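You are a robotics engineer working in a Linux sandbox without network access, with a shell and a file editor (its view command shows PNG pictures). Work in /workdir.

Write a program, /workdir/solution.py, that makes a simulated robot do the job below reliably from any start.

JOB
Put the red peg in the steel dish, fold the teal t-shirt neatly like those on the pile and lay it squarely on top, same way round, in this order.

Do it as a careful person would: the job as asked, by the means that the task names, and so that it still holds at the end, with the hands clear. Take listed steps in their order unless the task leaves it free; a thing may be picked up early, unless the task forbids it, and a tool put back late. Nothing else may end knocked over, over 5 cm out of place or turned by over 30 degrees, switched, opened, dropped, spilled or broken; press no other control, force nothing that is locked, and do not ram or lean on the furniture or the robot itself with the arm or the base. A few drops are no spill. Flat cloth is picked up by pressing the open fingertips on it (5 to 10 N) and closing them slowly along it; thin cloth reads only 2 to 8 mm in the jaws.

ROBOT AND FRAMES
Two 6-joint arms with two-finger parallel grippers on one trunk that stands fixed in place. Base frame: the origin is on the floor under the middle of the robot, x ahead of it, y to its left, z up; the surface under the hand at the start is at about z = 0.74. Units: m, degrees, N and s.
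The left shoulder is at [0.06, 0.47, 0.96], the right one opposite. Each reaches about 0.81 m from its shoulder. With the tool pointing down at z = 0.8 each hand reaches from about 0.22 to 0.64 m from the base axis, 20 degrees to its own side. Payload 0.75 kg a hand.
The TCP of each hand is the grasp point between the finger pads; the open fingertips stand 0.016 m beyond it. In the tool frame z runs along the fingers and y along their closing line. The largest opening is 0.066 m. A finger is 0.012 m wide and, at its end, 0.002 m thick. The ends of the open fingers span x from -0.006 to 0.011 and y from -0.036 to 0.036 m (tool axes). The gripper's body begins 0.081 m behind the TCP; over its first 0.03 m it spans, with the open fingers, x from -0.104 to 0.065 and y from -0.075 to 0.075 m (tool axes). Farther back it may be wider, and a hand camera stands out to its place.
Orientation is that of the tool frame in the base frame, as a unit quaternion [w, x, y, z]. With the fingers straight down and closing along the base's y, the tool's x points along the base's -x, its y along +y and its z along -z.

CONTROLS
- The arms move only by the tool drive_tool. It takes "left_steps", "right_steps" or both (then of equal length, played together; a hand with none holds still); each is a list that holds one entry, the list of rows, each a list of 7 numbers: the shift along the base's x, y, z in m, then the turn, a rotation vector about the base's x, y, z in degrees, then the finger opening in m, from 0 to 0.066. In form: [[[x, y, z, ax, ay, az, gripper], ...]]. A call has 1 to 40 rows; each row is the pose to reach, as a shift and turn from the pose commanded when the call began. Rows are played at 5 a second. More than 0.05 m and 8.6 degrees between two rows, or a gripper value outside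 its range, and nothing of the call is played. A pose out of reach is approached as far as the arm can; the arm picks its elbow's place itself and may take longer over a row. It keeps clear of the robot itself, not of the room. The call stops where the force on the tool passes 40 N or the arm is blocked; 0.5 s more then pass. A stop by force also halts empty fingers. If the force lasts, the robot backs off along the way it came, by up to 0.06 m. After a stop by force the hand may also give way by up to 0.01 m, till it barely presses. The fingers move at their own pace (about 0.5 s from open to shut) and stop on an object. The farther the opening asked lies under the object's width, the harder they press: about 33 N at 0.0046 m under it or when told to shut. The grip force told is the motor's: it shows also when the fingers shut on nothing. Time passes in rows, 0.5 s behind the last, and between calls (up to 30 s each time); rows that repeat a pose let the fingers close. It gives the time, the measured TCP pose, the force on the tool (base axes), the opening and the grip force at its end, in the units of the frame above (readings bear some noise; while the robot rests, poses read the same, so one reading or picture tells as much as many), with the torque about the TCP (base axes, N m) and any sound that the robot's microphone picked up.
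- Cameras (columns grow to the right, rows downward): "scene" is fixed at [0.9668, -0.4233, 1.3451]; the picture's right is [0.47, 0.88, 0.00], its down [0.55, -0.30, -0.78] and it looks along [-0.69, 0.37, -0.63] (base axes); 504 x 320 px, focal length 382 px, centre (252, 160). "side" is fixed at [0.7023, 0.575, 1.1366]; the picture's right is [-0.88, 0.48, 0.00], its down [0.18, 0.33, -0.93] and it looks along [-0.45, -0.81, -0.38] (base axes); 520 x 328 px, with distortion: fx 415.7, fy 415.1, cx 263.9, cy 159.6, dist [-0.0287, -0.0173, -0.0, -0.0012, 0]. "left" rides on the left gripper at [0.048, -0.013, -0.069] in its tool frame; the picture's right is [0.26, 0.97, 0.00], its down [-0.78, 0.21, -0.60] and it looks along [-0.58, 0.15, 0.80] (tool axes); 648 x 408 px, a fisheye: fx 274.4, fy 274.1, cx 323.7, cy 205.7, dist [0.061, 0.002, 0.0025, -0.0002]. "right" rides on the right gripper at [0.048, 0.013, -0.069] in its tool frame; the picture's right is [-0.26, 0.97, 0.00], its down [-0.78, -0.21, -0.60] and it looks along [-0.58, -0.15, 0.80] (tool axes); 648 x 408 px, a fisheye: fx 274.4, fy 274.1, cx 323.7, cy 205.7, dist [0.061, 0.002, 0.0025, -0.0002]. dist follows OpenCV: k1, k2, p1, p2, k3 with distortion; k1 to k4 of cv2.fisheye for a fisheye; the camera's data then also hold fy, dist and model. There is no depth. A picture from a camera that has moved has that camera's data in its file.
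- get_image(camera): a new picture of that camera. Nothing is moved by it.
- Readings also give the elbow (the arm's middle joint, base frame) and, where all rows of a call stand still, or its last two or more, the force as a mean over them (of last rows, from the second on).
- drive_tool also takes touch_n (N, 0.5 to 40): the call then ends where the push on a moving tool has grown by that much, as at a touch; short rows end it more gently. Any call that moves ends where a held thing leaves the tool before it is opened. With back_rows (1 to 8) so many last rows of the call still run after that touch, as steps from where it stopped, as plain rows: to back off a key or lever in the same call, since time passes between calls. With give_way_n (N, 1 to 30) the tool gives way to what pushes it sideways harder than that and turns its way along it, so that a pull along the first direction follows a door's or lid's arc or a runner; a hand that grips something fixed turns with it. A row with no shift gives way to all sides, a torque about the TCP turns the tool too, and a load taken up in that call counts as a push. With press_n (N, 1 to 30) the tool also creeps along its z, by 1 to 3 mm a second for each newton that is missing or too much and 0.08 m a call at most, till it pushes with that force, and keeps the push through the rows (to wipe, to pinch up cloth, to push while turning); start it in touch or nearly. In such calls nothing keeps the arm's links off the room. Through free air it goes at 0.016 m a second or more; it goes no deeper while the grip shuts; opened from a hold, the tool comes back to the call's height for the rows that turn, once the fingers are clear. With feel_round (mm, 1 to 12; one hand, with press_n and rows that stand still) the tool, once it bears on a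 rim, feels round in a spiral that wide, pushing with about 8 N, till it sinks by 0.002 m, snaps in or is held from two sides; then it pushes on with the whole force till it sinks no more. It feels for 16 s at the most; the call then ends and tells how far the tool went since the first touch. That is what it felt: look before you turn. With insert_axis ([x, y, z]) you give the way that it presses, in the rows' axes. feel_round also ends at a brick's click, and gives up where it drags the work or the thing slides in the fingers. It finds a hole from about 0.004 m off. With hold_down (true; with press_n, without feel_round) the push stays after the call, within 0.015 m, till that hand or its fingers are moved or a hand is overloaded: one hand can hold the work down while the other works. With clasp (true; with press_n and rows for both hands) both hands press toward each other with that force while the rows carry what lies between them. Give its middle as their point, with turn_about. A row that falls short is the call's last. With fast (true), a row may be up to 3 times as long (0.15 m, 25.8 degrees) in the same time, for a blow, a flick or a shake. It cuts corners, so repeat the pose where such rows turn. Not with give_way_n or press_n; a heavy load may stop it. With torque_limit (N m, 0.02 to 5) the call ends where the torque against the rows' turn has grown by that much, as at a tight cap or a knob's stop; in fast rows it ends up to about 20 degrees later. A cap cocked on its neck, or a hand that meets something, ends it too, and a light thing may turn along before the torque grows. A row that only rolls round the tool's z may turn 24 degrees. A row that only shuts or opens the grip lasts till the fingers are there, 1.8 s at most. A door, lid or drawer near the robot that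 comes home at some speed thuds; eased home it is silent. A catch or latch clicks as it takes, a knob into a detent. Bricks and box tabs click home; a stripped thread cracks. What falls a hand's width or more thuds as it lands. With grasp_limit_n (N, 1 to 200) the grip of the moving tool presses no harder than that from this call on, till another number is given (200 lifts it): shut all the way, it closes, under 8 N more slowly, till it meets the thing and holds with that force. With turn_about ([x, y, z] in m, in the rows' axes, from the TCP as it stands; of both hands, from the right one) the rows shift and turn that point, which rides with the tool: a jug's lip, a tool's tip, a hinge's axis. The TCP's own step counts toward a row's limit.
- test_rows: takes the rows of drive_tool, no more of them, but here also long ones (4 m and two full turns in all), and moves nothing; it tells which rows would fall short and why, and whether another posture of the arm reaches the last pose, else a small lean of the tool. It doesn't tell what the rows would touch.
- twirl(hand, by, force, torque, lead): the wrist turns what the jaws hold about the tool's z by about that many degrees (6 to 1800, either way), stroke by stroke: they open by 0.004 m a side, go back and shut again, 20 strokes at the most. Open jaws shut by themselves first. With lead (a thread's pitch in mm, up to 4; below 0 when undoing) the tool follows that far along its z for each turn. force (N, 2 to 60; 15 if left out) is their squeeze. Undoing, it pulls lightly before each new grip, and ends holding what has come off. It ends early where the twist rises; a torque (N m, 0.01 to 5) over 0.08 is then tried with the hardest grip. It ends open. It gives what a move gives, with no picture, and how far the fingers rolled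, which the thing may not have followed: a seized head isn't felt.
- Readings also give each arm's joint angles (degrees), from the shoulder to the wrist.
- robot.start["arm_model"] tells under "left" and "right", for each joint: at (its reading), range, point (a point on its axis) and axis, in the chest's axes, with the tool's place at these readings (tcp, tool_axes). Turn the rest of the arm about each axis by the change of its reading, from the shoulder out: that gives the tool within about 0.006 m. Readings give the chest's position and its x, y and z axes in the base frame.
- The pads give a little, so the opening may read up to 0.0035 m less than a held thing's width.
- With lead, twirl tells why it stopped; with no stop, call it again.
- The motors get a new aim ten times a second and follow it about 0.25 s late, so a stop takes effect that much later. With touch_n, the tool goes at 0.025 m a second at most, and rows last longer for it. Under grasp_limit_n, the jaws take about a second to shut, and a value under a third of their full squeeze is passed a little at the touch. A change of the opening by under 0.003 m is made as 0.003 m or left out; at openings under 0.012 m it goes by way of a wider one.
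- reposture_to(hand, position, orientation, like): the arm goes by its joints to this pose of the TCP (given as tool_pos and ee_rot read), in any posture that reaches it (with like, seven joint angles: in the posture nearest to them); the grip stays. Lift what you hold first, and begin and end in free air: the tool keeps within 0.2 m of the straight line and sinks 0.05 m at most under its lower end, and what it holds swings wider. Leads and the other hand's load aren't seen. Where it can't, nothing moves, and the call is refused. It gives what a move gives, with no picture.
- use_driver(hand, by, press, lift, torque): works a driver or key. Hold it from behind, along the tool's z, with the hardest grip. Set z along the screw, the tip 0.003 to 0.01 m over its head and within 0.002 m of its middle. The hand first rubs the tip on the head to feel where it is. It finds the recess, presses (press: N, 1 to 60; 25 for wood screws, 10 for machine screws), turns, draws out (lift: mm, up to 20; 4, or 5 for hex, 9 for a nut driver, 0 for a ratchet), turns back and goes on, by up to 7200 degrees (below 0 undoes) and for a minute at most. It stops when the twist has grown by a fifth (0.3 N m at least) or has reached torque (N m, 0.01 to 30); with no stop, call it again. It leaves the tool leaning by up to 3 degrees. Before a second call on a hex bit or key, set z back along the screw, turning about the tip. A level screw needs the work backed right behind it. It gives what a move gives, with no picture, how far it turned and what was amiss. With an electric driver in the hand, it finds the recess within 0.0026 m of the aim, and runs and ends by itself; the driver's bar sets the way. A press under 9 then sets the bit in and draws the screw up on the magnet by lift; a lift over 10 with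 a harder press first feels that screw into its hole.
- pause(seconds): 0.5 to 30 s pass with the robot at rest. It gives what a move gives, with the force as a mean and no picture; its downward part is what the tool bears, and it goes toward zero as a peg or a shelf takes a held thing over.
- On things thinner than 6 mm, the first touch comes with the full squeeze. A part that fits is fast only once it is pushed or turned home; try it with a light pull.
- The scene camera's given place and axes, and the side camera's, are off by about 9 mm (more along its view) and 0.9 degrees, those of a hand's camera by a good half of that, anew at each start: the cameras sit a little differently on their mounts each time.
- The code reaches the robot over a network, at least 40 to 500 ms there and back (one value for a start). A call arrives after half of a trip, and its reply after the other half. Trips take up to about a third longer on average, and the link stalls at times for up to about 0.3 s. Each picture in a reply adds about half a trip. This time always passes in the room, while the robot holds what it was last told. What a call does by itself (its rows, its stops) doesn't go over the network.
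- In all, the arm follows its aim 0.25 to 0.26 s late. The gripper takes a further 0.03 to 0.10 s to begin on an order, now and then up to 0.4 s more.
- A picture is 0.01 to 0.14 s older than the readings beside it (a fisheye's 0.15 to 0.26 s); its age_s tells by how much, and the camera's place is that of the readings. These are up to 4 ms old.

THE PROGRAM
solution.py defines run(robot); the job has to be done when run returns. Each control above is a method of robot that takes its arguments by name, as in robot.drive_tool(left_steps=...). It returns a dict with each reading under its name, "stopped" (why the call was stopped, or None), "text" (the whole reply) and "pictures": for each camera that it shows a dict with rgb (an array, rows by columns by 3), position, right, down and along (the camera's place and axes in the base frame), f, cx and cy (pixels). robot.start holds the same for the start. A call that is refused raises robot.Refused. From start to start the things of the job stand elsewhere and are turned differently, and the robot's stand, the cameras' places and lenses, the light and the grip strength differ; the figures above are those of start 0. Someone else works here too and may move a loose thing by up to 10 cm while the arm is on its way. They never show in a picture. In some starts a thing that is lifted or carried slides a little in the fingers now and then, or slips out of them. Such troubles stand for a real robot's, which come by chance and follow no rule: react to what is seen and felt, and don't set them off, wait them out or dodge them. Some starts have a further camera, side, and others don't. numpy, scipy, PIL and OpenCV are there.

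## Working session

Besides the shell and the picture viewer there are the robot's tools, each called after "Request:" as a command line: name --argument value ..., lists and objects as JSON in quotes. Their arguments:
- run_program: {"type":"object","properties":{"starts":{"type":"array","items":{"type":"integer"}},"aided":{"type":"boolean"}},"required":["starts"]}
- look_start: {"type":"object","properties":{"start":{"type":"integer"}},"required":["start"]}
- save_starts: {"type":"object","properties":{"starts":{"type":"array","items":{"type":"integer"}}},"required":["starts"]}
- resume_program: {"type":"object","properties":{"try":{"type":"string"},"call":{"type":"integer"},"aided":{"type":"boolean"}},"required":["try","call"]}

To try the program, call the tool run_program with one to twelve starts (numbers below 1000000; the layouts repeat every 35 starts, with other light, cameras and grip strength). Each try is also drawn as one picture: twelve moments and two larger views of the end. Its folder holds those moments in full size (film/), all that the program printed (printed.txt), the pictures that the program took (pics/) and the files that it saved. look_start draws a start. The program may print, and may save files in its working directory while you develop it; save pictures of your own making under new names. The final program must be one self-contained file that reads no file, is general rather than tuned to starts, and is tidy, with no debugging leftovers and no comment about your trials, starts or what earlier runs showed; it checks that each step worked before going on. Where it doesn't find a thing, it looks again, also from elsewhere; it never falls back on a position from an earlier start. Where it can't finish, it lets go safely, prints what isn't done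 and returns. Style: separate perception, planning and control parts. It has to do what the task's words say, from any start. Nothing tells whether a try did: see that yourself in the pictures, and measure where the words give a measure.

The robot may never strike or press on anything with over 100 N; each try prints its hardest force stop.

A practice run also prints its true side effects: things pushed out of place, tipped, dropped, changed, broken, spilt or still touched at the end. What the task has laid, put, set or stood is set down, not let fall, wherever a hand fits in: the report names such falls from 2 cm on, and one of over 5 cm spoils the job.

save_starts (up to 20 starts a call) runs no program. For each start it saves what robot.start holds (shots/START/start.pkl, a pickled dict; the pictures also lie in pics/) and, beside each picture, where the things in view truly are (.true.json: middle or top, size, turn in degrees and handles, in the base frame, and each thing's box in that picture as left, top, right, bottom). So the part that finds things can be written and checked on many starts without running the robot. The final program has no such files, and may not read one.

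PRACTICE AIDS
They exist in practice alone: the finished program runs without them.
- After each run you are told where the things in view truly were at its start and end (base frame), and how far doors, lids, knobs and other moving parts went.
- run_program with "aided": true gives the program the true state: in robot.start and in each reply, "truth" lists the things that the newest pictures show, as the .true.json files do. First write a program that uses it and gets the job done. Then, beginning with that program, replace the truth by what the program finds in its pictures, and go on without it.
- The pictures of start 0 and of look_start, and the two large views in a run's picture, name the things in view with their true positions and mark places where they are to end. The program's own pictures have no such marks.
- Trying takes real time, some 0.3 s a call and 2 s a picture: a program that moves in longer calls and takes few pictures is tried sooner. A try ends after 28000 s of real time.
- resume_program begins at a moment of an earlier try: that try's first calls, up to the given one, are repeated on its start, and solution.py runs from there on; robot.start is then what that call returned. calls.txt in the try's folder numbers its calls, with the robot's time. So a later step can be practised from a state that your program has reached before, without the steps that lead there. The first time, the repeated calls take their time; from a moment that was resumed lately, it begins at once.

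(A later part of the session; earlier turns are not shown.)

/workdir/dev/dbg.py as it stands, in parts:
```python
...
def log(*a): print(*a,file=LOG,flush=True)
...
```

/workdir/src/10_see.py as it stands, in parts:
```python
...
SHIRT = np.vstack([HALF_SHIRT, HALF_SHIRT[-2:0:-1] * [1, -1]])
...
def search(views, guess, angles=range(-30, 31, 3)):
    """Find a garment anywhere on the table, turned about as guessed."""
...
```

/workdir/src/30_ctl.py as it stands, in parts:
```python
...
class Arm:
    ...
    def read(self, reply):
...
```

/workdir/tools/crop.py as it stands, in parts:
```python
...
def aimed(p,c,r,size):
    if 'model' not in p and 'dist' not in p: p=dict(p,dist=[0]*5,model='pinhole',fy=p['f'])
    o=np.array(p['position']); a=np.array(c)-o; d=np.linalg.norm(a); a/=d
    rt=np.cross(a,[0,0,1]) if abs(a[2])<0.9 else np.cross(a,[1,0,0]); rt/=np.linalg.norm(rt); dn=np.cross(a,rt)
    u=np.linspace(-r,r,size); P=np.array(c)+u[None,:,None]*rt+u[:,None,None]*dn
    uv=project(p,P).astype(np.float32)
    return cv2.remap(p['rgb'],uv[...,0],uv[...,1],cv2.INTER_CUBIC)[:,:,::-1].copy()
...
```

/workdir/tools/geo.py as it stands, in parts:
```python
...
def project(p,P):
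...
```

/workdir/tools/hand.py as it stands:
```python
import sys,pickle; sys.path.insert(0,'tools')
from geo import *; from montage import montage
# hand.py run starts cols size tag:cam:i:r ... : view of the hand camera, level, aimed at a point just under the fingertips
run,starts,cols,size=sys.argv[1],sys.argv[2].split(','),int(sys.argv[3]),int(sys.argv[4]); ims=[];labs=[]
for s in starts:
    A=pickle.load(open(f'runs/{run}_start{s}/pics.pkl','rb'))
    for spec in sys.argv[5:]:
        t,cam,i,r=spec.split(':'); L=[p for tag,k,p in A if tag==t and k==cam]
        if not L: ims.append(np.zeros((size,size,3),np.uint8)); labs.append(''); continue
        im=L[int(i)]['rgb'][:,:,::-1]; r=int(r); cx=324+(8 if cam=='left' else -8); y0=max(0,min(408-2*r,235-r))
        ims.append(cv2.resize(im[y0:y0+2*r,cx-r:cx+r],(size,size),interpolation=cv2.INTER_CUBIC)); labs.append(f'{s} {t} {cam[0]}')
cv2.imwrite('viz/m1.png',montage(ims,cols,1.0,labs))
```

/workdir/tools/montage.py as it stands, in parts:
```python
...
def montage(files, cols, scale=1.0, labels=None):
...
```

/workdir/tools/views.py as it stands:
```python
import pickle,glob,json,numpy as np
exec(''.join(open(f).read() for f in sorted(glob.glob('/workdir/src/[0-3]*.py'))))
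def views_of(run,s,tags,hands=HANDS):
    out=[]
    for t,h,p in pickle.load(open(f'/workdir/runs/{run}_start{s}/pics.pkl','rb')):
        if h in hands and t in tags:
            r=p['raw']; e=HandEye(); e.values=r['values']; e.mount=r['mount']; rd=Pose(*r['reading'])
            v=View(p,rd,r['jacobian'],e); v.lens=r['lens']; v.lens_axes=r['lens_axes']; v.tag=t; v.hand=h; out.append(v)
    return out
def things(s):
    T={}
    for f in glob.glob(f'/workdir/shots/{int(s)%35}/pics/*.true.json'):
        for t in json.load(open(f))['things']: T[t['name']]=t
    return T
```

```bash
cd /workdir; cat > tools/corners2.py <<'E'
import sys,re,numpy as np
run=sys.argv[1]
for s in sys.argv[2].split(','):
    tag='';tips={};out=[]
    for l in open(f'runs/{run}_start{s}/log.txt'):
        if l.startswith('=='): tag=l[3:].strip()
        m=re.match(r't=\S+ (\w+) tip \[(.*?)\]',l)
        if m: tips[m[1]]=np.array(m[2].split(),float)
        if l.startswith('  truth') and tag in sys.argv[3:]:
            d=eval(l[8:]); c=np.array(d['own_corners']); n=np.array(d['neck'])
            mid=(tips['left']+tips['right'])/2; b=(tips['left']-tips['right'])[:2]; b/=np.linalg.norm(b); a=np.array([b[1],-b[0]])
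            line='  %-12s'%tag+' '.join('(%4d %4d %3d)'%((p-mid)[:2]@a*1e3,(p-mid)[:2]@b*1e3,p[2]*1e3-740) for p in [*c,n])+'  tips %d top %d'%(mid[2]*1e3-740,d['top_z']*1e3-740)
            if out and out[-1][0]==tag: out.pop()
            out.append((tag,line))
    print('start',s); print('\n'.join(l for _,l in out))
E
python3 tools/corners2.py 023 0,1,2,4,5,6,7,8,9,10,11 "bundle pinch" hanging midlay laying
```

```text
start 0
  bundle pinch(-172   31   5) (-145  -76  13) ( -84   42  11) ( -96  -56  11) (-166   -3   2)  tips 10 top 38
  hanging     ( -16   55 107) ( -28  -65 136) (   4   41 169) (  -8  -52 163) (   4   -9  96)  tips 292 top 322
  midlay      ( 133   68  46) ( 122  -56  67) ( 107   20  75) ( 102  -47  84) ( 139   -7  36)  tips 148 top 182
  laying      ( 161   81  66) ( 144  -49  74) ( 126   28  74) ( 119  -41  84) ( 177    2  60)  tips 88 top 114
start 1
  bundle pinch(-165    7   5) (-148  -93  12) ( -83   52  10) ( -78  -78  13) (-162  -21   2)  tips 12 top 38
  hanging     (  -8   36 102) ( -20  -81 129) (  -3   44 182) ( -15  -73 203) (  16  -32 104)  tips 292 top 326
  midlay      ( 135   34  66) ( 131  -77  55) (  84   30  75) (  68  -79  79) ( 143  -18  52)  tips 140 top 172
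  laying      ( 160   42  69) ( 160  -73  71) ( 105   35  76) (  91  -74  73) ( 172  -14  64)  tips 84 top 109
  midlay      ( 143   35  58) ( 127  -87  44) (  98   14  78) ( 101  -61  72) ( 146  -23  45)  tips 139 top 174
  laying      ( 164   52  68) ( 161  -81  71) ( 113   23  75) ( 122  -54  71) ( 174  -15  65)  tips 84 top 111
start 2
  bundle pinch(-165   32   4) (-173   -9   2) ( -70   39  11) ( -64  -56  12) (-145  -20   2)  tips 11 top 40
  hanging     (  -8   72 103) (  -3  -27 125) (   4   40 204) (  -4  -51 193) (   9  -25 123)  tips 303 top 342
  midlay      ( 144   67  55) ( 148  -23  58) (  81   34  72) (  85  -43  78) ( 150   -6  57)  tips 147 top 182
  laying      ( 168   82  70) ( 176  -16  72) ( 104   40  72) ( 107  -38  72) ( 176    1  73)  tips 86 top 115
start 4
  bundle pinch(-171   39   2) (-121  -61   9) ( -79   64  11) ( -75  -74  18) (-156    0   2)  tips 13 top 36
  hanging     ( -10   80  97) (   0  -49 128) (   2   66 165) (  -3  -50 152) (  18    5  91)  tips 287 top 315
  midlay      ( 138   79  54) ( 128  -56  73) (  95   53  75) (  97  -53  86) ( 147    3  46)  tips 139 top 170
  laying      ( 161   98  65) ( 155  -43  74) ( 111   68  76) ( 124  -41  82) ( 181   21  64)  tips 85 top 105
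  midlay      ( 137  104  40) ( 141  -35  63) (  88   63  76) ( 124  -26  75) ( 151    9  43)  tips 142 top 173
  laying      ( 157  128  62) ( 165  -20  72) ( 100   75  75) ( 144  -14  76) ( 180   26  63)  tips 86 top 110
  midlay      ( 136  115  41) ( 139  -28  67) (  85   60  73) ( 127  -23  72) ( 152    4  43)  tips 139 top 174
  laying      ( 153  141  58) ( 162  -12  70) (  97   74  74) ( 149   -7  72) ( 181   25  63)  tips 85 top 110
start 5
  bundle pinch(-150   -1   4) (-102 -105  16) ( -94   22  15) ( -53  -34  20) (-170  -19   2)  tips 11 top 42
  hanging     ( -13   32 126) ( -19  -87 176) (   6   31 177) (   5  -31 207) (  25  -11  99)  tips 308 top 340
  midlay      ( 119   32  67) ( 108  -83  69) (  96   42  83) (  59  -30  73) ( 142    9  32)  tips 155 top 180
  laying      ( 143   40  69) ( 132  -81  76) ( 115   48  83) (  85  -27  68) ( 185   14  63)  tips 93 top 115
start 6
  bundle pinch(-176   16   2) (-163  -10   5) ( -77   48  11) ( -85  -67  11) (-161   -1   2)  tips 9 top 38
  hanging     ( -16   54  96) ( -13  -33 118) (   2   46 187) ( -16  -60 171) (   3   -9 106)  tips 294 top 328
  midlay      ( 137   50  57) ( 129  -50  66) (  69   40  77) (  76  -64  79) ( 143   -8  55)  tips 148 top 184
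  laying      ( 164   67  67) ( 156  -41  71) (  88   49  76) ( 104  -56  72) ( 168    4  67)  tips 89 top 118
start 7
  bundle pinch(-174    6   2) (-158  -22   4) ( -74   51  11) ( -64  -33  21) (-151   -2   2)  tips 14 top 40
  hanging     (  -7   25 100) (  -5  -26 129) (   3   42 185) (  -8  -37 199) (   4  -15 114)  tips 299 top 329
  midlay      ( 124   14  67) ( 119  -42  67) (  67   43  85) (  53  -46  77) ( 131   -6  62)  tips 149 top 177
  laying      ( 154   25  71) ( 151  -34  71) (  93   51  80) (  84  -39  74) ( 159    2  70)  tips 89 top 111
  midlay      ( 131   11  67) ( 120  -39  67) (  73   36  91) (  62  -48  78) ( 133  -13  64)  tips 149 top 183
  laying      ( 157   30  67) ( 152  -24  69) (  98   51  85) (  94  -37  76) ( 159    3  69)  tips 90 top 113
start 8
  bundle pinch(-160   -3   4) (-156  -46   5) ( -67   -3  20) ( -74  -60  16) (-153  -15   2)  tips 13 top 39
  hanging     ( -16   39 112) (  -1  -53 134) (  -7    2 202) (   3  -54 195) (   4  -10 120)  tips 303 top 337
  midlay      ( 120   31  66) ( 124  -64  63) (  55    6  72) (  48  -51  78) ( 135   13  58)  tips 150 top 176
  laying      ( 145   42  69) ( 153  -60  67) (  81   10  72) (  75  -48  71) ( 160   21  65)  tips 94 top 116
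start 9
  bundle pinch(-170   18   5) (-134  -99  17) ( -82   53  13) ( -84  -66  16) (-164  -15   2)  tips 10 top 37
  hanging     (  -8   43 111) ( -24  -72 130) (   0   47 189) ( -11  -63 173) (  18  -16 104)  tips 298 top 333
  midlay      ( 128   40  68) ( 128  -80  53) (  67   60  77) (  93  -53  76) ( 144    6  45)  tips 145 top 178
  laying      ( 151   54  74) ( 161  -72  70) (  86   70  76) ( 116  -43  76) ( 176   20  62)  tips 88 top 113
start 10
  bundle pinch(-170   14   2) (-168  -25   2) ( -73   58  13) ( -67  -40  20) (-146  -13   2)  tips 13 top 38
  hanging     (   0   71  96) (  -1  -51 131) (  12   44 194) (   7  -37 203) (  33  -34 129)  tips 312 top 349
  midlay      ( 143   89  48) ( 147  -63  58) (  88   44  73) (  66  -26  68) ( 146   -1  59)  tips 153 top 175
  laying      ( 169  108  63) ( 184  -52  70) ( 113   56  72) ( 100  -17  68) ( 173   13  68)  tips 94 top 115
  midlay      ( 149  107  41) ( 152  -56  60) (  85   47  73) (  83  -18  67) ( 150   -3  61)  tips 156 top 181
  laying      ( 167  130  51) ( 183  -38  71) ( 105   60  72) ( 112   -4  67) ( 173   14  69)  tips 92 top 110
start 11
  bundle pinch(-164    1   2) (-146  -73   3) ( -65   65  11) ( -60  -64  17) (-143   -3   2)  tips 13 top 37
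  hanging     (  -3   27 118) (   2  -48 144) (  -2   59 209) ( -10  -51 234) (  19   -7 136)  tips 313 top 349
  midlay      ( 137   39  70) ( 132  -55  74) (  67   54  79) (  51  -66  83) ( 132   -7  68)  tips 154 top 178
  laying      ( 168   46  72) ( 161  -50  78) (  94   61  77) (  79  -61  72) ( 159   -2  74)  tips 94 top 112
```

```bash
cd /workdir; cat tools/crop.py | head -20; python3 - <<'E'
import sys,pickle; sys.path.insert(0,'tools')
from geo import *; from montage import montage
ims=[];labs=[]
for s in (0,4,7,10):
    A=pickle.load(open(f'runs/023_start{s}/pics.pkl','rb'))
    for t,c,p in A:
        if c=='scene' and t in('hanging','over','laying'):
            ctr={'hanging':(0.36,0.07,0.92),'over':(0.46,-0.155,0.86),'laying':(0.34,-0.155,0.82)}[t]
            u,v=project(p,np.array(ctr)); r=int(p['f']*0.19/np.linalg.norm(p['position']-np.array(ctr)))
            im=cv2.getRectSubPix(p['rgb'],(2*r,2*r),(float(u),float(v)))[:,:,::-1]
            ims.append(cv2.resize(im,(250,250),interpolation=cv2.INTER_CUBIC)); labs.append(f'{s} {t}')
cv2.imwrite('viz/m1.png',montage(ims,6,1.0,labs))
E
```

```text
import sys,pickle,glob; sys.path.insert(0,'tools')
from geo import *; from montage import montage
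# crop.py run starts cols size x,y,z,r  tag:cam[:index] ...   virtual pinhole view aimed at a point ('P' = pile)
from views import things
def aimed(p,c,r,size):
    if 'model' not in p and 'dist' not in p: p=dict(p,dist=[0]*5,model='pinhole',fy=p['f'])
    o=np.array(p['position']); a=np.array(c)-o; d=np.linalg.norm(a); a/=d
    rt=np.cross(a,[0,0,1]) if abs(a[2])<0.9 else np.cross(a,[1,0,0]); rt/=np.linalg.norm(rt); dn=np.cross(a,rt)
    u=np.linspace(-r,r,size); P=np.array(c)+u[None,:,None]*rt+u[:,None,None]*dn
    uv=project(p,P).astype(np.float32)
    return cv2.remap(p['rgb'],uv[...,0],uv[...,1],cv2.INTER_CUBIC)[:,:,::-1].copy()
if __name__=='__main__':
    run,starts,cols,size=sys.argv[1],sys.argv[2].split(','),int(sys.argv[3]),int(sys.argv[4]); ims=[];labs=[]
    for s in starts:
        A=pickle.load(open(f'runs/{run}_start{s}/pics.pkl','rb')); pile=things(s.split('_')[0])['folded orange t-shirt']['centre']
        for spec in sys.argv[5:]:
            t,cam,i,box=spec.split(':'); b=box.split(',')
            if b[0]=='P': c=np.array(pile)+[0,0,float(b[1])]; r=float(b[2])
            else: c=list(map(float,b[:3])); r=float(b[3])
            L=[p for tag,k,p in A if tag==t and k==cam]
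```

View /workdir/viz/m1.png

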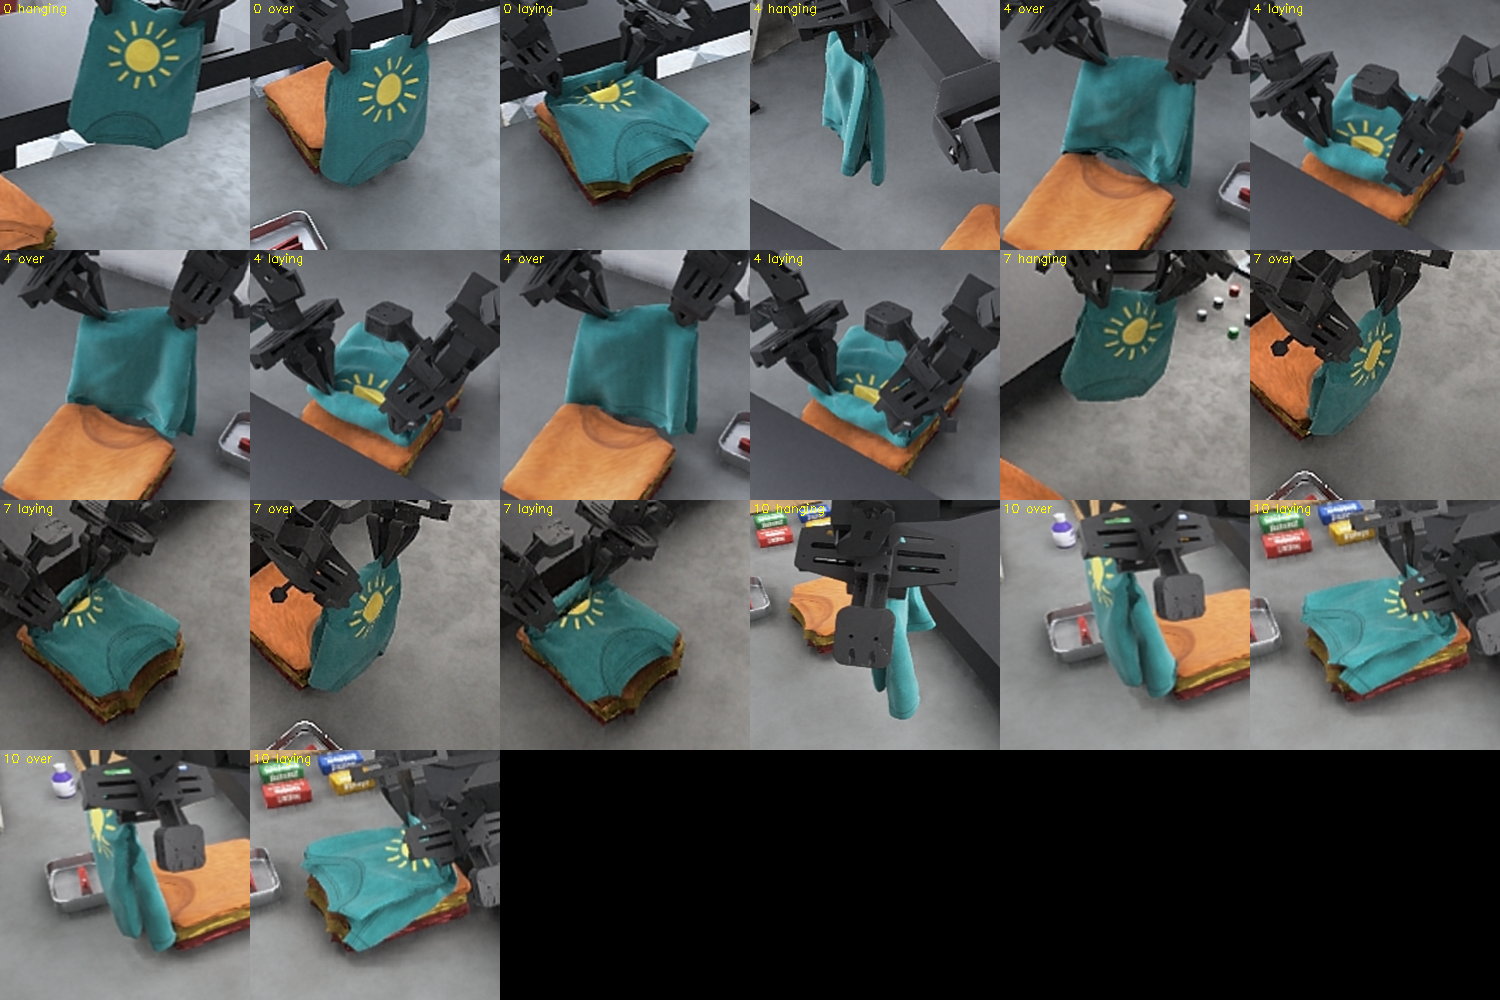

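```bash
cd /workdir; for s in 0 2 8 11 6; do echo "--- $s"; awk '/^== push$/{c++} /^== pile/{if(c)exit} c==1' runs/023_start$s/log.txt | grep -v truth | cut -c1-125 | tail -n +3; done
```

```text
--- 0
t=284.9 right tip [ 0.35  -0.541  0.768] err [-4.  1. -1.] dR [0.4 0.7 0.1] F [ 5.4 -1.5  5.5] w 0.066
t=286.5 right tip [ 0.351 -0.541  0.742] err [-3.  2. -2.] dR [ 0.3  0.6 -0. ] F [-0.3  0.8  5.3] w 0.066
t=288.5 right tip [ 0.35  -0.472  0.747] err [ 2. -1.  3.] dR [-0.5 -0.6 -0.1] F [12.1 -4.9 -7.7] w 0.066
t=290.4 right tip [ 0.344 -0.396  0.746] err [ 2. -2.  2.] dR [-0.5  0.3 -0.5] F [12.6 -2.2 -9.4] w 0.066
t=292.4 right tip [ 0.342 -0.319  0.749] err [ 5. -2.  5.] dR [-0.8 -0.7 -0.3] F [-7.3 -3.   1.5] w 0.066
t=294.0 right tip [ 0.344 -0.297  0.75 ] err [0. 0. 0.] dR [0. 0. 0.] F [-1.2  1.5 -1. ] w 0.066
  !! False stopped in row 4 (right hand): the force on the tool passed its limit at 40 N (the readings are from after the sto
t=295.8 right tip [ 0.329 -0.258  0.747] err [-3. -4.  3.] dR [0.2 0.2 0.2] F [-9.4 -7.4  6.1] w 0.066
t=297.0 right tip [ 0.327 -0.268  0.744] err [-6. -4.  0.] dR [-0.   0.5  0.6] F [ 5.3  3.9 -1. ] w 0.066
t=299.0 right tip [ 0.335 -0.266  0.877] err [ 2. -1.  3.] dR [-0.3 -0.2  0.7] F [ -1.9  -0.9 -10.1] w 0.066
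--- 2
t=208.6 right tip [ 0.333 -0.522  0.769] err [-4.  2.  1.] dR [ 0.5  0.8 -0. ] F [ 0.7 -2.2  4.9] w 0.0659
t=209.9 right tip [ 0.333 -0.522  0.744] err [-5.  2.  0.] dR [0.7 0.8 0.4] F [-4.9  2.9  6. ] w 0.0659
t=211.5 right tip [ 0.336 -0.458  0.744] err [ 1. -5.  0.] dR [-0.6 -0.4 -0.1] F [ 9.8 -5.  -7.3] w 0.0659
t=213.3 right tip [ 0.33  -0.381  0.744] err [-1. -3.  0.] dR [-0.5  0.2 -0.6] F [ 9.5 -3.1 -8.1] w 0.0659
t=215.0 right tip [ 0.338 -0.303  0.751] err [10. -2.  7.] dR [-0.3 -1.3 -0.6] F [-7.7 -6.4  9.4] w 0.0659
t=216.2 right tip [ 0.34  -0.29   0.751] err [0. 0. 0.] dR [0. 0. 0.] F [ 4.3  3.5 -3.1] w 0.0659
  !! False stopped in row 3 (right hand): the force on the tool passed its limit at 40 N (the readings are from after the sto
t=217.4 right tip [ 0.324 -0.261  0.747] err [-1. -5.  3.] dR [ 0.1 -0.  -0.2] F [-8.  -5.6  5.2] w 0.0659
t=218.3 right tip [ 0.316 -0.271  0.744] err [-9. -5. -0.] dR [-0.   0.9  0.5] F [ 4.5  2.4 -2.2] w 0.0659
t=220.0 right tip [ 0.33  -0.264  0.88 ] err [4. 1. 6.] dR [-0.1 -0.8  0.4] F [ 0.1  0.3 -8.6] w 0.0659
--- 8
t=192.8 right tip [ 0.341 -0.526  0.768] err [-4.  0. -1.] dR [0.4 0.7 0.1] F [ 4.  -2.5  5.7] w 0.066
t=194.0 right tip [ 0.344 -0.527  0.746] err [-2. -1.  3.] dR [-0.1  0.2 -0.3] F [-2.  -2.2 17.4] w 0.0648
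t=195.5 right tip [ 0.341 -0.458  0.747] err [ 1. -3.  3.] dR [-0.3 -0.3 -0.1] F [10.2 -5.9 -7.7] w 0.066
t=197.1 right tip [ 0.331 -0.382  0.747] err [-1. -4.  3.] dR [-0.6  0.1 -0.6] F [ 9.8 -2.3 -9.5] w 0.066
t=198.7 right tip [ 0.333 -0.303  0.752] err [ 9. -2.  8.] dR [-0.6 -1.2 -0.9] F [-8.1 -4.8  7. ] w 0.066
t=199.9 right tip [ 0.33  -0.283  0.747] err [0. 0. 0.] dR [0. 0. 0.] F [ 1.1 -1.1 -0.6] w 0.066
  !! False stopped in row 3 (right hand): the force on the tool passed its limit at 40 N (the readings are from after the sto
t=201.2 right tip [ 0.323 -0.28   0.748] err [0. 0. 0.] dR [0. 0. 0.] F [0.1 0.6 0.8] w 0.066
  !! False stopped in row 3 (right hand): the force on the tool passed its limit at 40 N (the readings are from after the sto
t=202.2 right tip [ 0.319 -0.258  0.747] err [-1. -3.  3.] dR [-0.2 -0.1 -0.2] F [-8.1 -6.3  8.5] w 0.066
t=203.0 right tip [ 0.314 -0.265  0.747] err [-5. -0.  3.] dR [ 0.3 -0.1  1.3] F [11.9 10.4 -1.1] w 0.066
t=204.5 right tip [ 0.322 -0.268  0.875] err [ 3. -3.  1.] dR [-0.4  0.2  0.3] F [-2.4  0.8 -9.4] w 0.066
--- 11
t=213.9 right tip [ 0.348 -0.521  0.768] err [-4.  1. -1.] dR [ 0.3  0.8 -0.4] F [ 3.1 -0.6  6.8] w 0.0657
t=215.2 right tip [ 0.349 -0.522  0.745] err [-3.  1.  2.] dR [0.4 0.3 0.6] F [-4.9  0.  15.4] w 0.065
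t=216.9 right tip [ 0.348 -0.454  0.746] err [ 1. -1.  2.] dR [-0.5 -0.2 -0. ] F [10.6 -3.1 -7.3] w 0.0657
t=218.6 right tip [ 0.341 -0.379  0.746] err [ 0. -3.  2.] dR [-0.5  0.2 -0.8] F [10.7 -1.5 -6.2] w 0.0657
t=220.3 right tip [ 0.343 -0.301  0.749] err [ 9. -0.  5.] dR [-0.5 -1.2 -0.3] F [-7.2 -3.7  7.9] w 0.0657
t=221.8 right tip [ 0.34  -0.274  0.746] err [0. 0. 0.] dR [0. 0. 0.] F [ 4.2  6.  -4.3] w 0.0655
  !! False stopped in row 3 (right hand): the force on the tool passed its limit at 40 N (the readings are from after the sto
t=222.9 right tip [ 0.331 -0.262  0.747] err [ 0. -7.  2.] dR [-0.2  0.2 -1.4] F [-8.5 -5.   6.5] w 0.0657
t=223.9 right tip [ 0.327 -0.268  0.746] err [-3. -3.  2.] dR [ 0.1 -0.1  0.5] F [10.5 10.3 -3.5] w 0.0661
t=225.6 right tip [ 0.332 -0.27   0.876] err [ 1. -5.  2.] dR [-0.4  0.   0.2] F [-0.4  1.1 -8.9] w 0.0657
--- 6
t=211.8 right tip [ 0.35  -0.496  0.769] err [-5.  3.  2.] dR [ 0.6  1.  -0.2] F [ 4.5 -1.7  5.1] w 0.0661
t=213.1 right tip [ 0.352 -0.498  0.74 ] err [-3.  2. -1.] dR [0.2 0.2 0.2] F [ 2.9 -0.7  6.2] w 0.0661
t=214.8 right tip [ 0.348 -0.429  0.74 ] err [-0. -2. -2.] dR [-0.5 -0.1  0.1] F [11.1 -3.9 -9.6] w 0.0661
t=216.4 right tip [ 0.341 -0.351  0.742] err [ 0. -3.  0.] dR [-0.7  0.5 -0.6] F [ 6.4 -1.4 -8.7] w 0.0661
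t=218.1 right tip [ 0.339 -0.272  0.744] err [ 6. -2.  2.] dR [-0.3 -0.7 -0.8] F [-9.7 -5.5  7.3] w 0.0661
t=219.0 right tip [ 0.336 -0.257  0.742] err [ 4. -2. -0.] dR [-0.3 -0.5 -0.3] F [-9.  -6.   5.8] w 0.0661
t=219.9 right tip [ 0.33  -0.263  0.74 ] err [-1.  1. -2.] dR [-0.1 -0.2  2. ] F [11.1 10.1 -2.1] w 0.0661
t=221.6 right tip [ 0.336 -0.267  0.876] err [ 4. -2.  4.] dR [-0.6  0.2 -0.6] F [-1.  -1.7 -9.3] w 0.0661
```

```bash
cd /workdir; python3 tools/hand.py 023 0,4,9,2,7,10 6 250 "half hover:left:-1:150" "half pinch:left:-1:110" "half lifted:left:-1:150" ; cp viz/m1.png viz/a.png; python3 - <<'E'
import sys,pickle; sys.path.insert(0,'tools')
from geo import *; from montage import montage
from crop import aimed
ims=[];labs=[]
for s in (0,4,9,2,7,10):
    A=pickle.load(open(f'runs/023_start{s}/pics.pkl','rb'))
    for t,c,p in A:
        if c=='scene' and t in('half lifted','half over','half landed'):
            ctr={'half lifted':(0.35,-0.14,0.95),'half over':(0.42,-0.05,0.85),'half landed':(0.42,-0.04,0.78)}[t]
            ims.append(aimed(p,ctr,0.16,250)); labs.append(f'{s} {t}')
cv2.imwrite('viz/m1.png',montage(ims,6,1.0,labs))
E
```

```text
(no output)
```

View /workdir/viz/a.png

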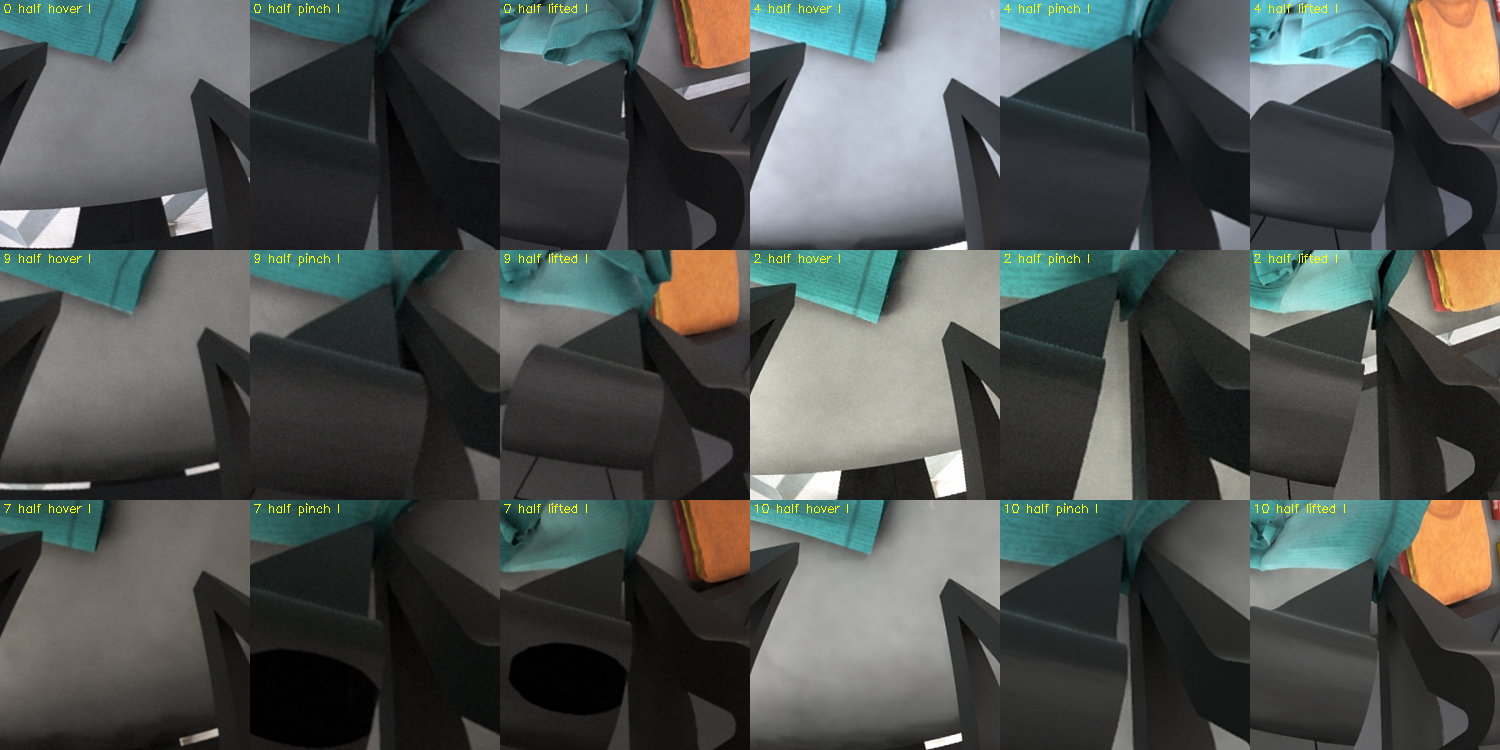

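View /workdir/viz/m1.png

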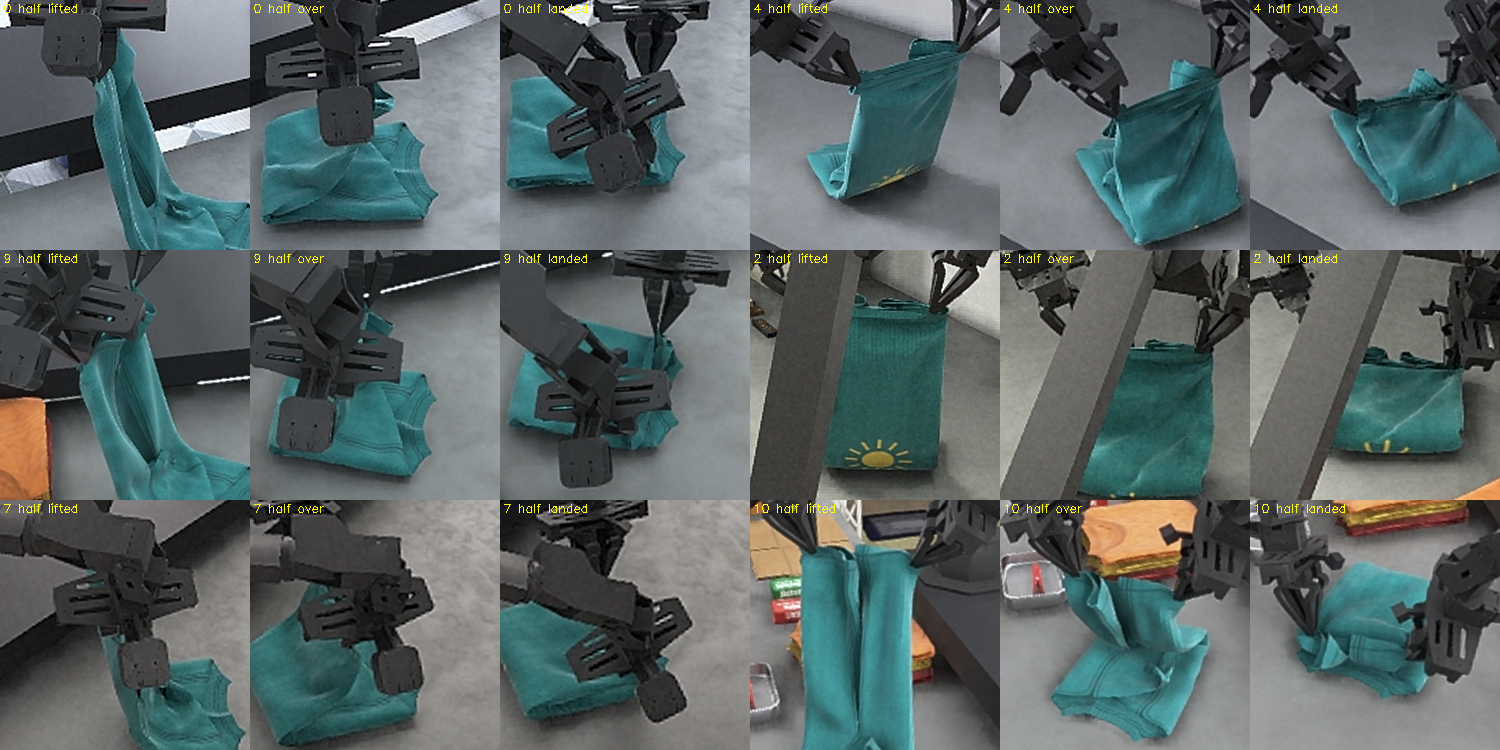

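```bash
cd /workdir; cat > tools/halfgrip.py <<'E'
import sys,re,numpy as np
for run in sys.argv[1].split(','):
  for s in sys.argv[2].split(','):
    try: L=open(f'runs/{run}_start{s}/log.txt').read().split('\n')
    except Exception: continue
    if '== half lifted' not in L: continue
    e=L.index('== half lifted'); p=max(i for i in range(e) if L[i]=='== half pinch'); h=L.index('== half hover')
    m=re.match(r'\s*SHIRT \[(.*?)\] (\S+) (\{.*\})',[l for l in L[:h] if 'SHIRT' in l][-1]); o=np.array(m[1].split(),float); a=np.radians(float(m[2])); f=eval(m[3]); R=np.array([[np.cos(a),np.sin(a)],[-np.sin(a),np.cos(a)]])
    out=''
    for hand in('left','right'):
        loc=[l for l in L[h:p] if l.startswith('  local '+hand)][-1]; d=np.array(re.search(r'\[(.*?)\]',loc)[1].split(),float)/1e3
        T=[l for l in L[h:p] if f' {hand} tip' in l]; t=np.array(re.search(r'tip \[(.*?)\]',T[-1])[1].split(),float); t0=np.array(re.search(r'tip \[(.*?)\]',T[-2])[1].split(),float)
        q=R@(t[:2]-o-d); q0=R@(t0[:2]-o-d); inset=(f[hand][0]-q[1])*(1 if hand=='left' else -1)
        wl=[l for l in L[p:e] if f' {hand} tip' in l][-1].split()[-1]
        out+=f' | {hand} s0 {q0[0]*1e3:3.0f} s {q[0]*1e3:3.0f} inset {inset*1e3:3.0f} z {t[2]*1e3-740:3.0f} w {float(T[-1].split()[-1])*1e3:.1f}>{float(wl)*1e3:.1f}'
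    tr=[eval(l[8:]) for l in L[e:e+4] if l.startswith('  truth')]
    z=[round(c[2]*1e3-740) for c in tr[-1]['own_corners'][:2]] if tr else None
    print(run,s.rjust(2),out,'hem z',z,np.round([f['left'][0],f['right'][0]],3))
E
python3 tools/halfgrip.py 022,023 0,1,2,3,4,5,6,7,8,9,10,11
```

```text
022  0  | left s0   7 s  23 inset  14 z   5 w 3.4>3.1 | right s0   5 s  18 inset  20 z   4 w 3.8>3.4 hem z [266, 286] [ 0.09  -0.073]
022  1  | left s0   3 s   1 inset  15 z   8 w 2.2>1.5 | right s0  -4 s   9 inset  13 z   6 w 4.3>4.3 hem z [274, 273] [ 0.069 -0.087]
022  2  | left s0   6 s  23 inset  18 z   3 w 2.5>2.5 | right s0   4 s  31 inset  18 z   6 w 3.6>3.6 hem z [267, 272] [ 0.066 -0.099]
022  3  | left s0   5 s  19 inset  10 z  13 w 4.4>4.1 | right s0   4 s  17 inset  20 z   6 w 3.7>3.3 hem z [273, 273] [ 0.074 -0.087]
022  4  | left s0   5 s   0 inset   4 z   5 w 2.6>2.4 | right s0   6 s  19 inset  24 z   7 w 3.4>3.4 hem z [272, 266] [ 0.073 -0.083]
022  5  | left s0   5 s   5 inset   3 z   5 w 3.7>3.5 | right s0   7 s  17 inset  21 z   5 w 4.6>4.2 hem z [276, 277] [ 0.077 -0.082]
022  6  | left s0   5 s  18 inset  23 z   3 w 2.6>2.3 | right s0   4 s  25 inset  19 z   4 w 3.5>3.5 hem z [266, 246] [ 0.063 -0.093]
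022  7  | left s0   9 s  15 inset  14 z   8 w 3.4>3.4 | right s0   8 s  22 inset  23 z   7 w 4.9>4.5 hem z [281, 213] [ 0.063 -0.096]
022  8  | left s0   5 s  18 inset  12 z   8 w 3.9>3.9 | right s0   7 s  19 inset  21 z   8 w 4.5>4.5 hem z [274, 272] [ 0.077 -0.077]
022  9  | left s0   4 s   5 inset   2 z   2 w 3.8>1.3 | right s0   3 s  28 inset  18 z   4 w 3.5>3.5 hem z [267, 265] [ 0.07  -0.098]
022 10  | left s0   6 s  16 inset  13 z   6 w 4.0>3.6 | right s0   5 s  17 inset  22 z   5 w 3.6>3.6 hem z [271, 274] [ 0.063 -0.087]
022 11  | left s0   6 s  17 inset  12 z  12 w 4.1>3.8 | right s0  11 s  23 inset  26 z   6 w 3.4>3.1 hem z [271, 277] [ 0.07  -0.085]
023  0  | left s0   7 s  11 inset   2 z   3 w 2.2>1.9 | right s0   1 s  27 inset  18 z   4 w 3.6>3.4 hem z [298, 254] [ 0.07  -0.095]
023  1  | left s0   5 s  20 inset  14 z   8 w 2.2>2.2 | right s0   3 s  20 inset  21 z   6 w 3.4>3.4 hem z [303, 268] [ 0.08  -0.082]
023  2  | left s0   6 s  23 inset  23 z   3 w 4.9>4.0 | right s0   3 s  29 inset  18 z   6 w 3.6>3.4 hem z [304, 311] [ 0.06  -0.097]
023  3  | left s0   7 s  17 inset  10 z  14 w 3.7>3.7 | right s0   6 s  21 inset  23 z   7 w 3.7>3.3 hem z [268, 268] [ 0.056 -0.079]
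023  4  | left s0   4 s   4 inset   3 z   6 w 2.6>2.6 | right s0   5 s  18 inset  23 z   8 w 3.4>3.4 hem z [301, 242] [ 0.056 -0.095]
023  5  | left s0   7 s   3 inset   4 z   5 w 3.4>1.6 | right s0   3 s  17 inset  19 z   5 w 3.4>3.0 hem z [289, 285] [ 0.055 -0.09 ]
023  6  | left s0  10 s  14 inset  13 z   3 w 2.3>2.3 | right s0   3 s  23 inset  21 z   5 w 3.5>3.5 hem z [292, 291] [ 0.056 -0.094]
023  7  | left s0   6 s  14 inset  16 z   8 w 2.5>2.5 | right s0   6 s  20 inset  23 z   7 w 4.3>4.3 hem z [307, 307] [ 0.069 -0.085]
023  8  | left s0   4 s  19 inset  13 z   9 w 3.6>3.6 | right s0   6 s  16 inset  21 z   8 w 4.2>4.2 hem z [306, 301] [ 0.088 -0.067]
023  9  | left s0   5 s  13 inset   9 z   2 w 2.6>2.2 | right s0   4 s  29 inset  17 z   3 w 4.2>3.8 hem z [294, 288] [ 0.079 -0.088]
023 10  | left s0   6 s  17 inset  16 z   7 w 3.8>3.6 | right s0   5 s  20 inset  25 z   5 w 3.8>3.6 hem z [298, 303] [ 0.066 -0.083]
023 11  | left s0   7 s  19 inset  11 z  12 w 4.0>3.4 | right s0   8 s  20 inset  24 z   6 w 3.2>3.2 hem z [280, 262] [ 0.087 -0.065]
```

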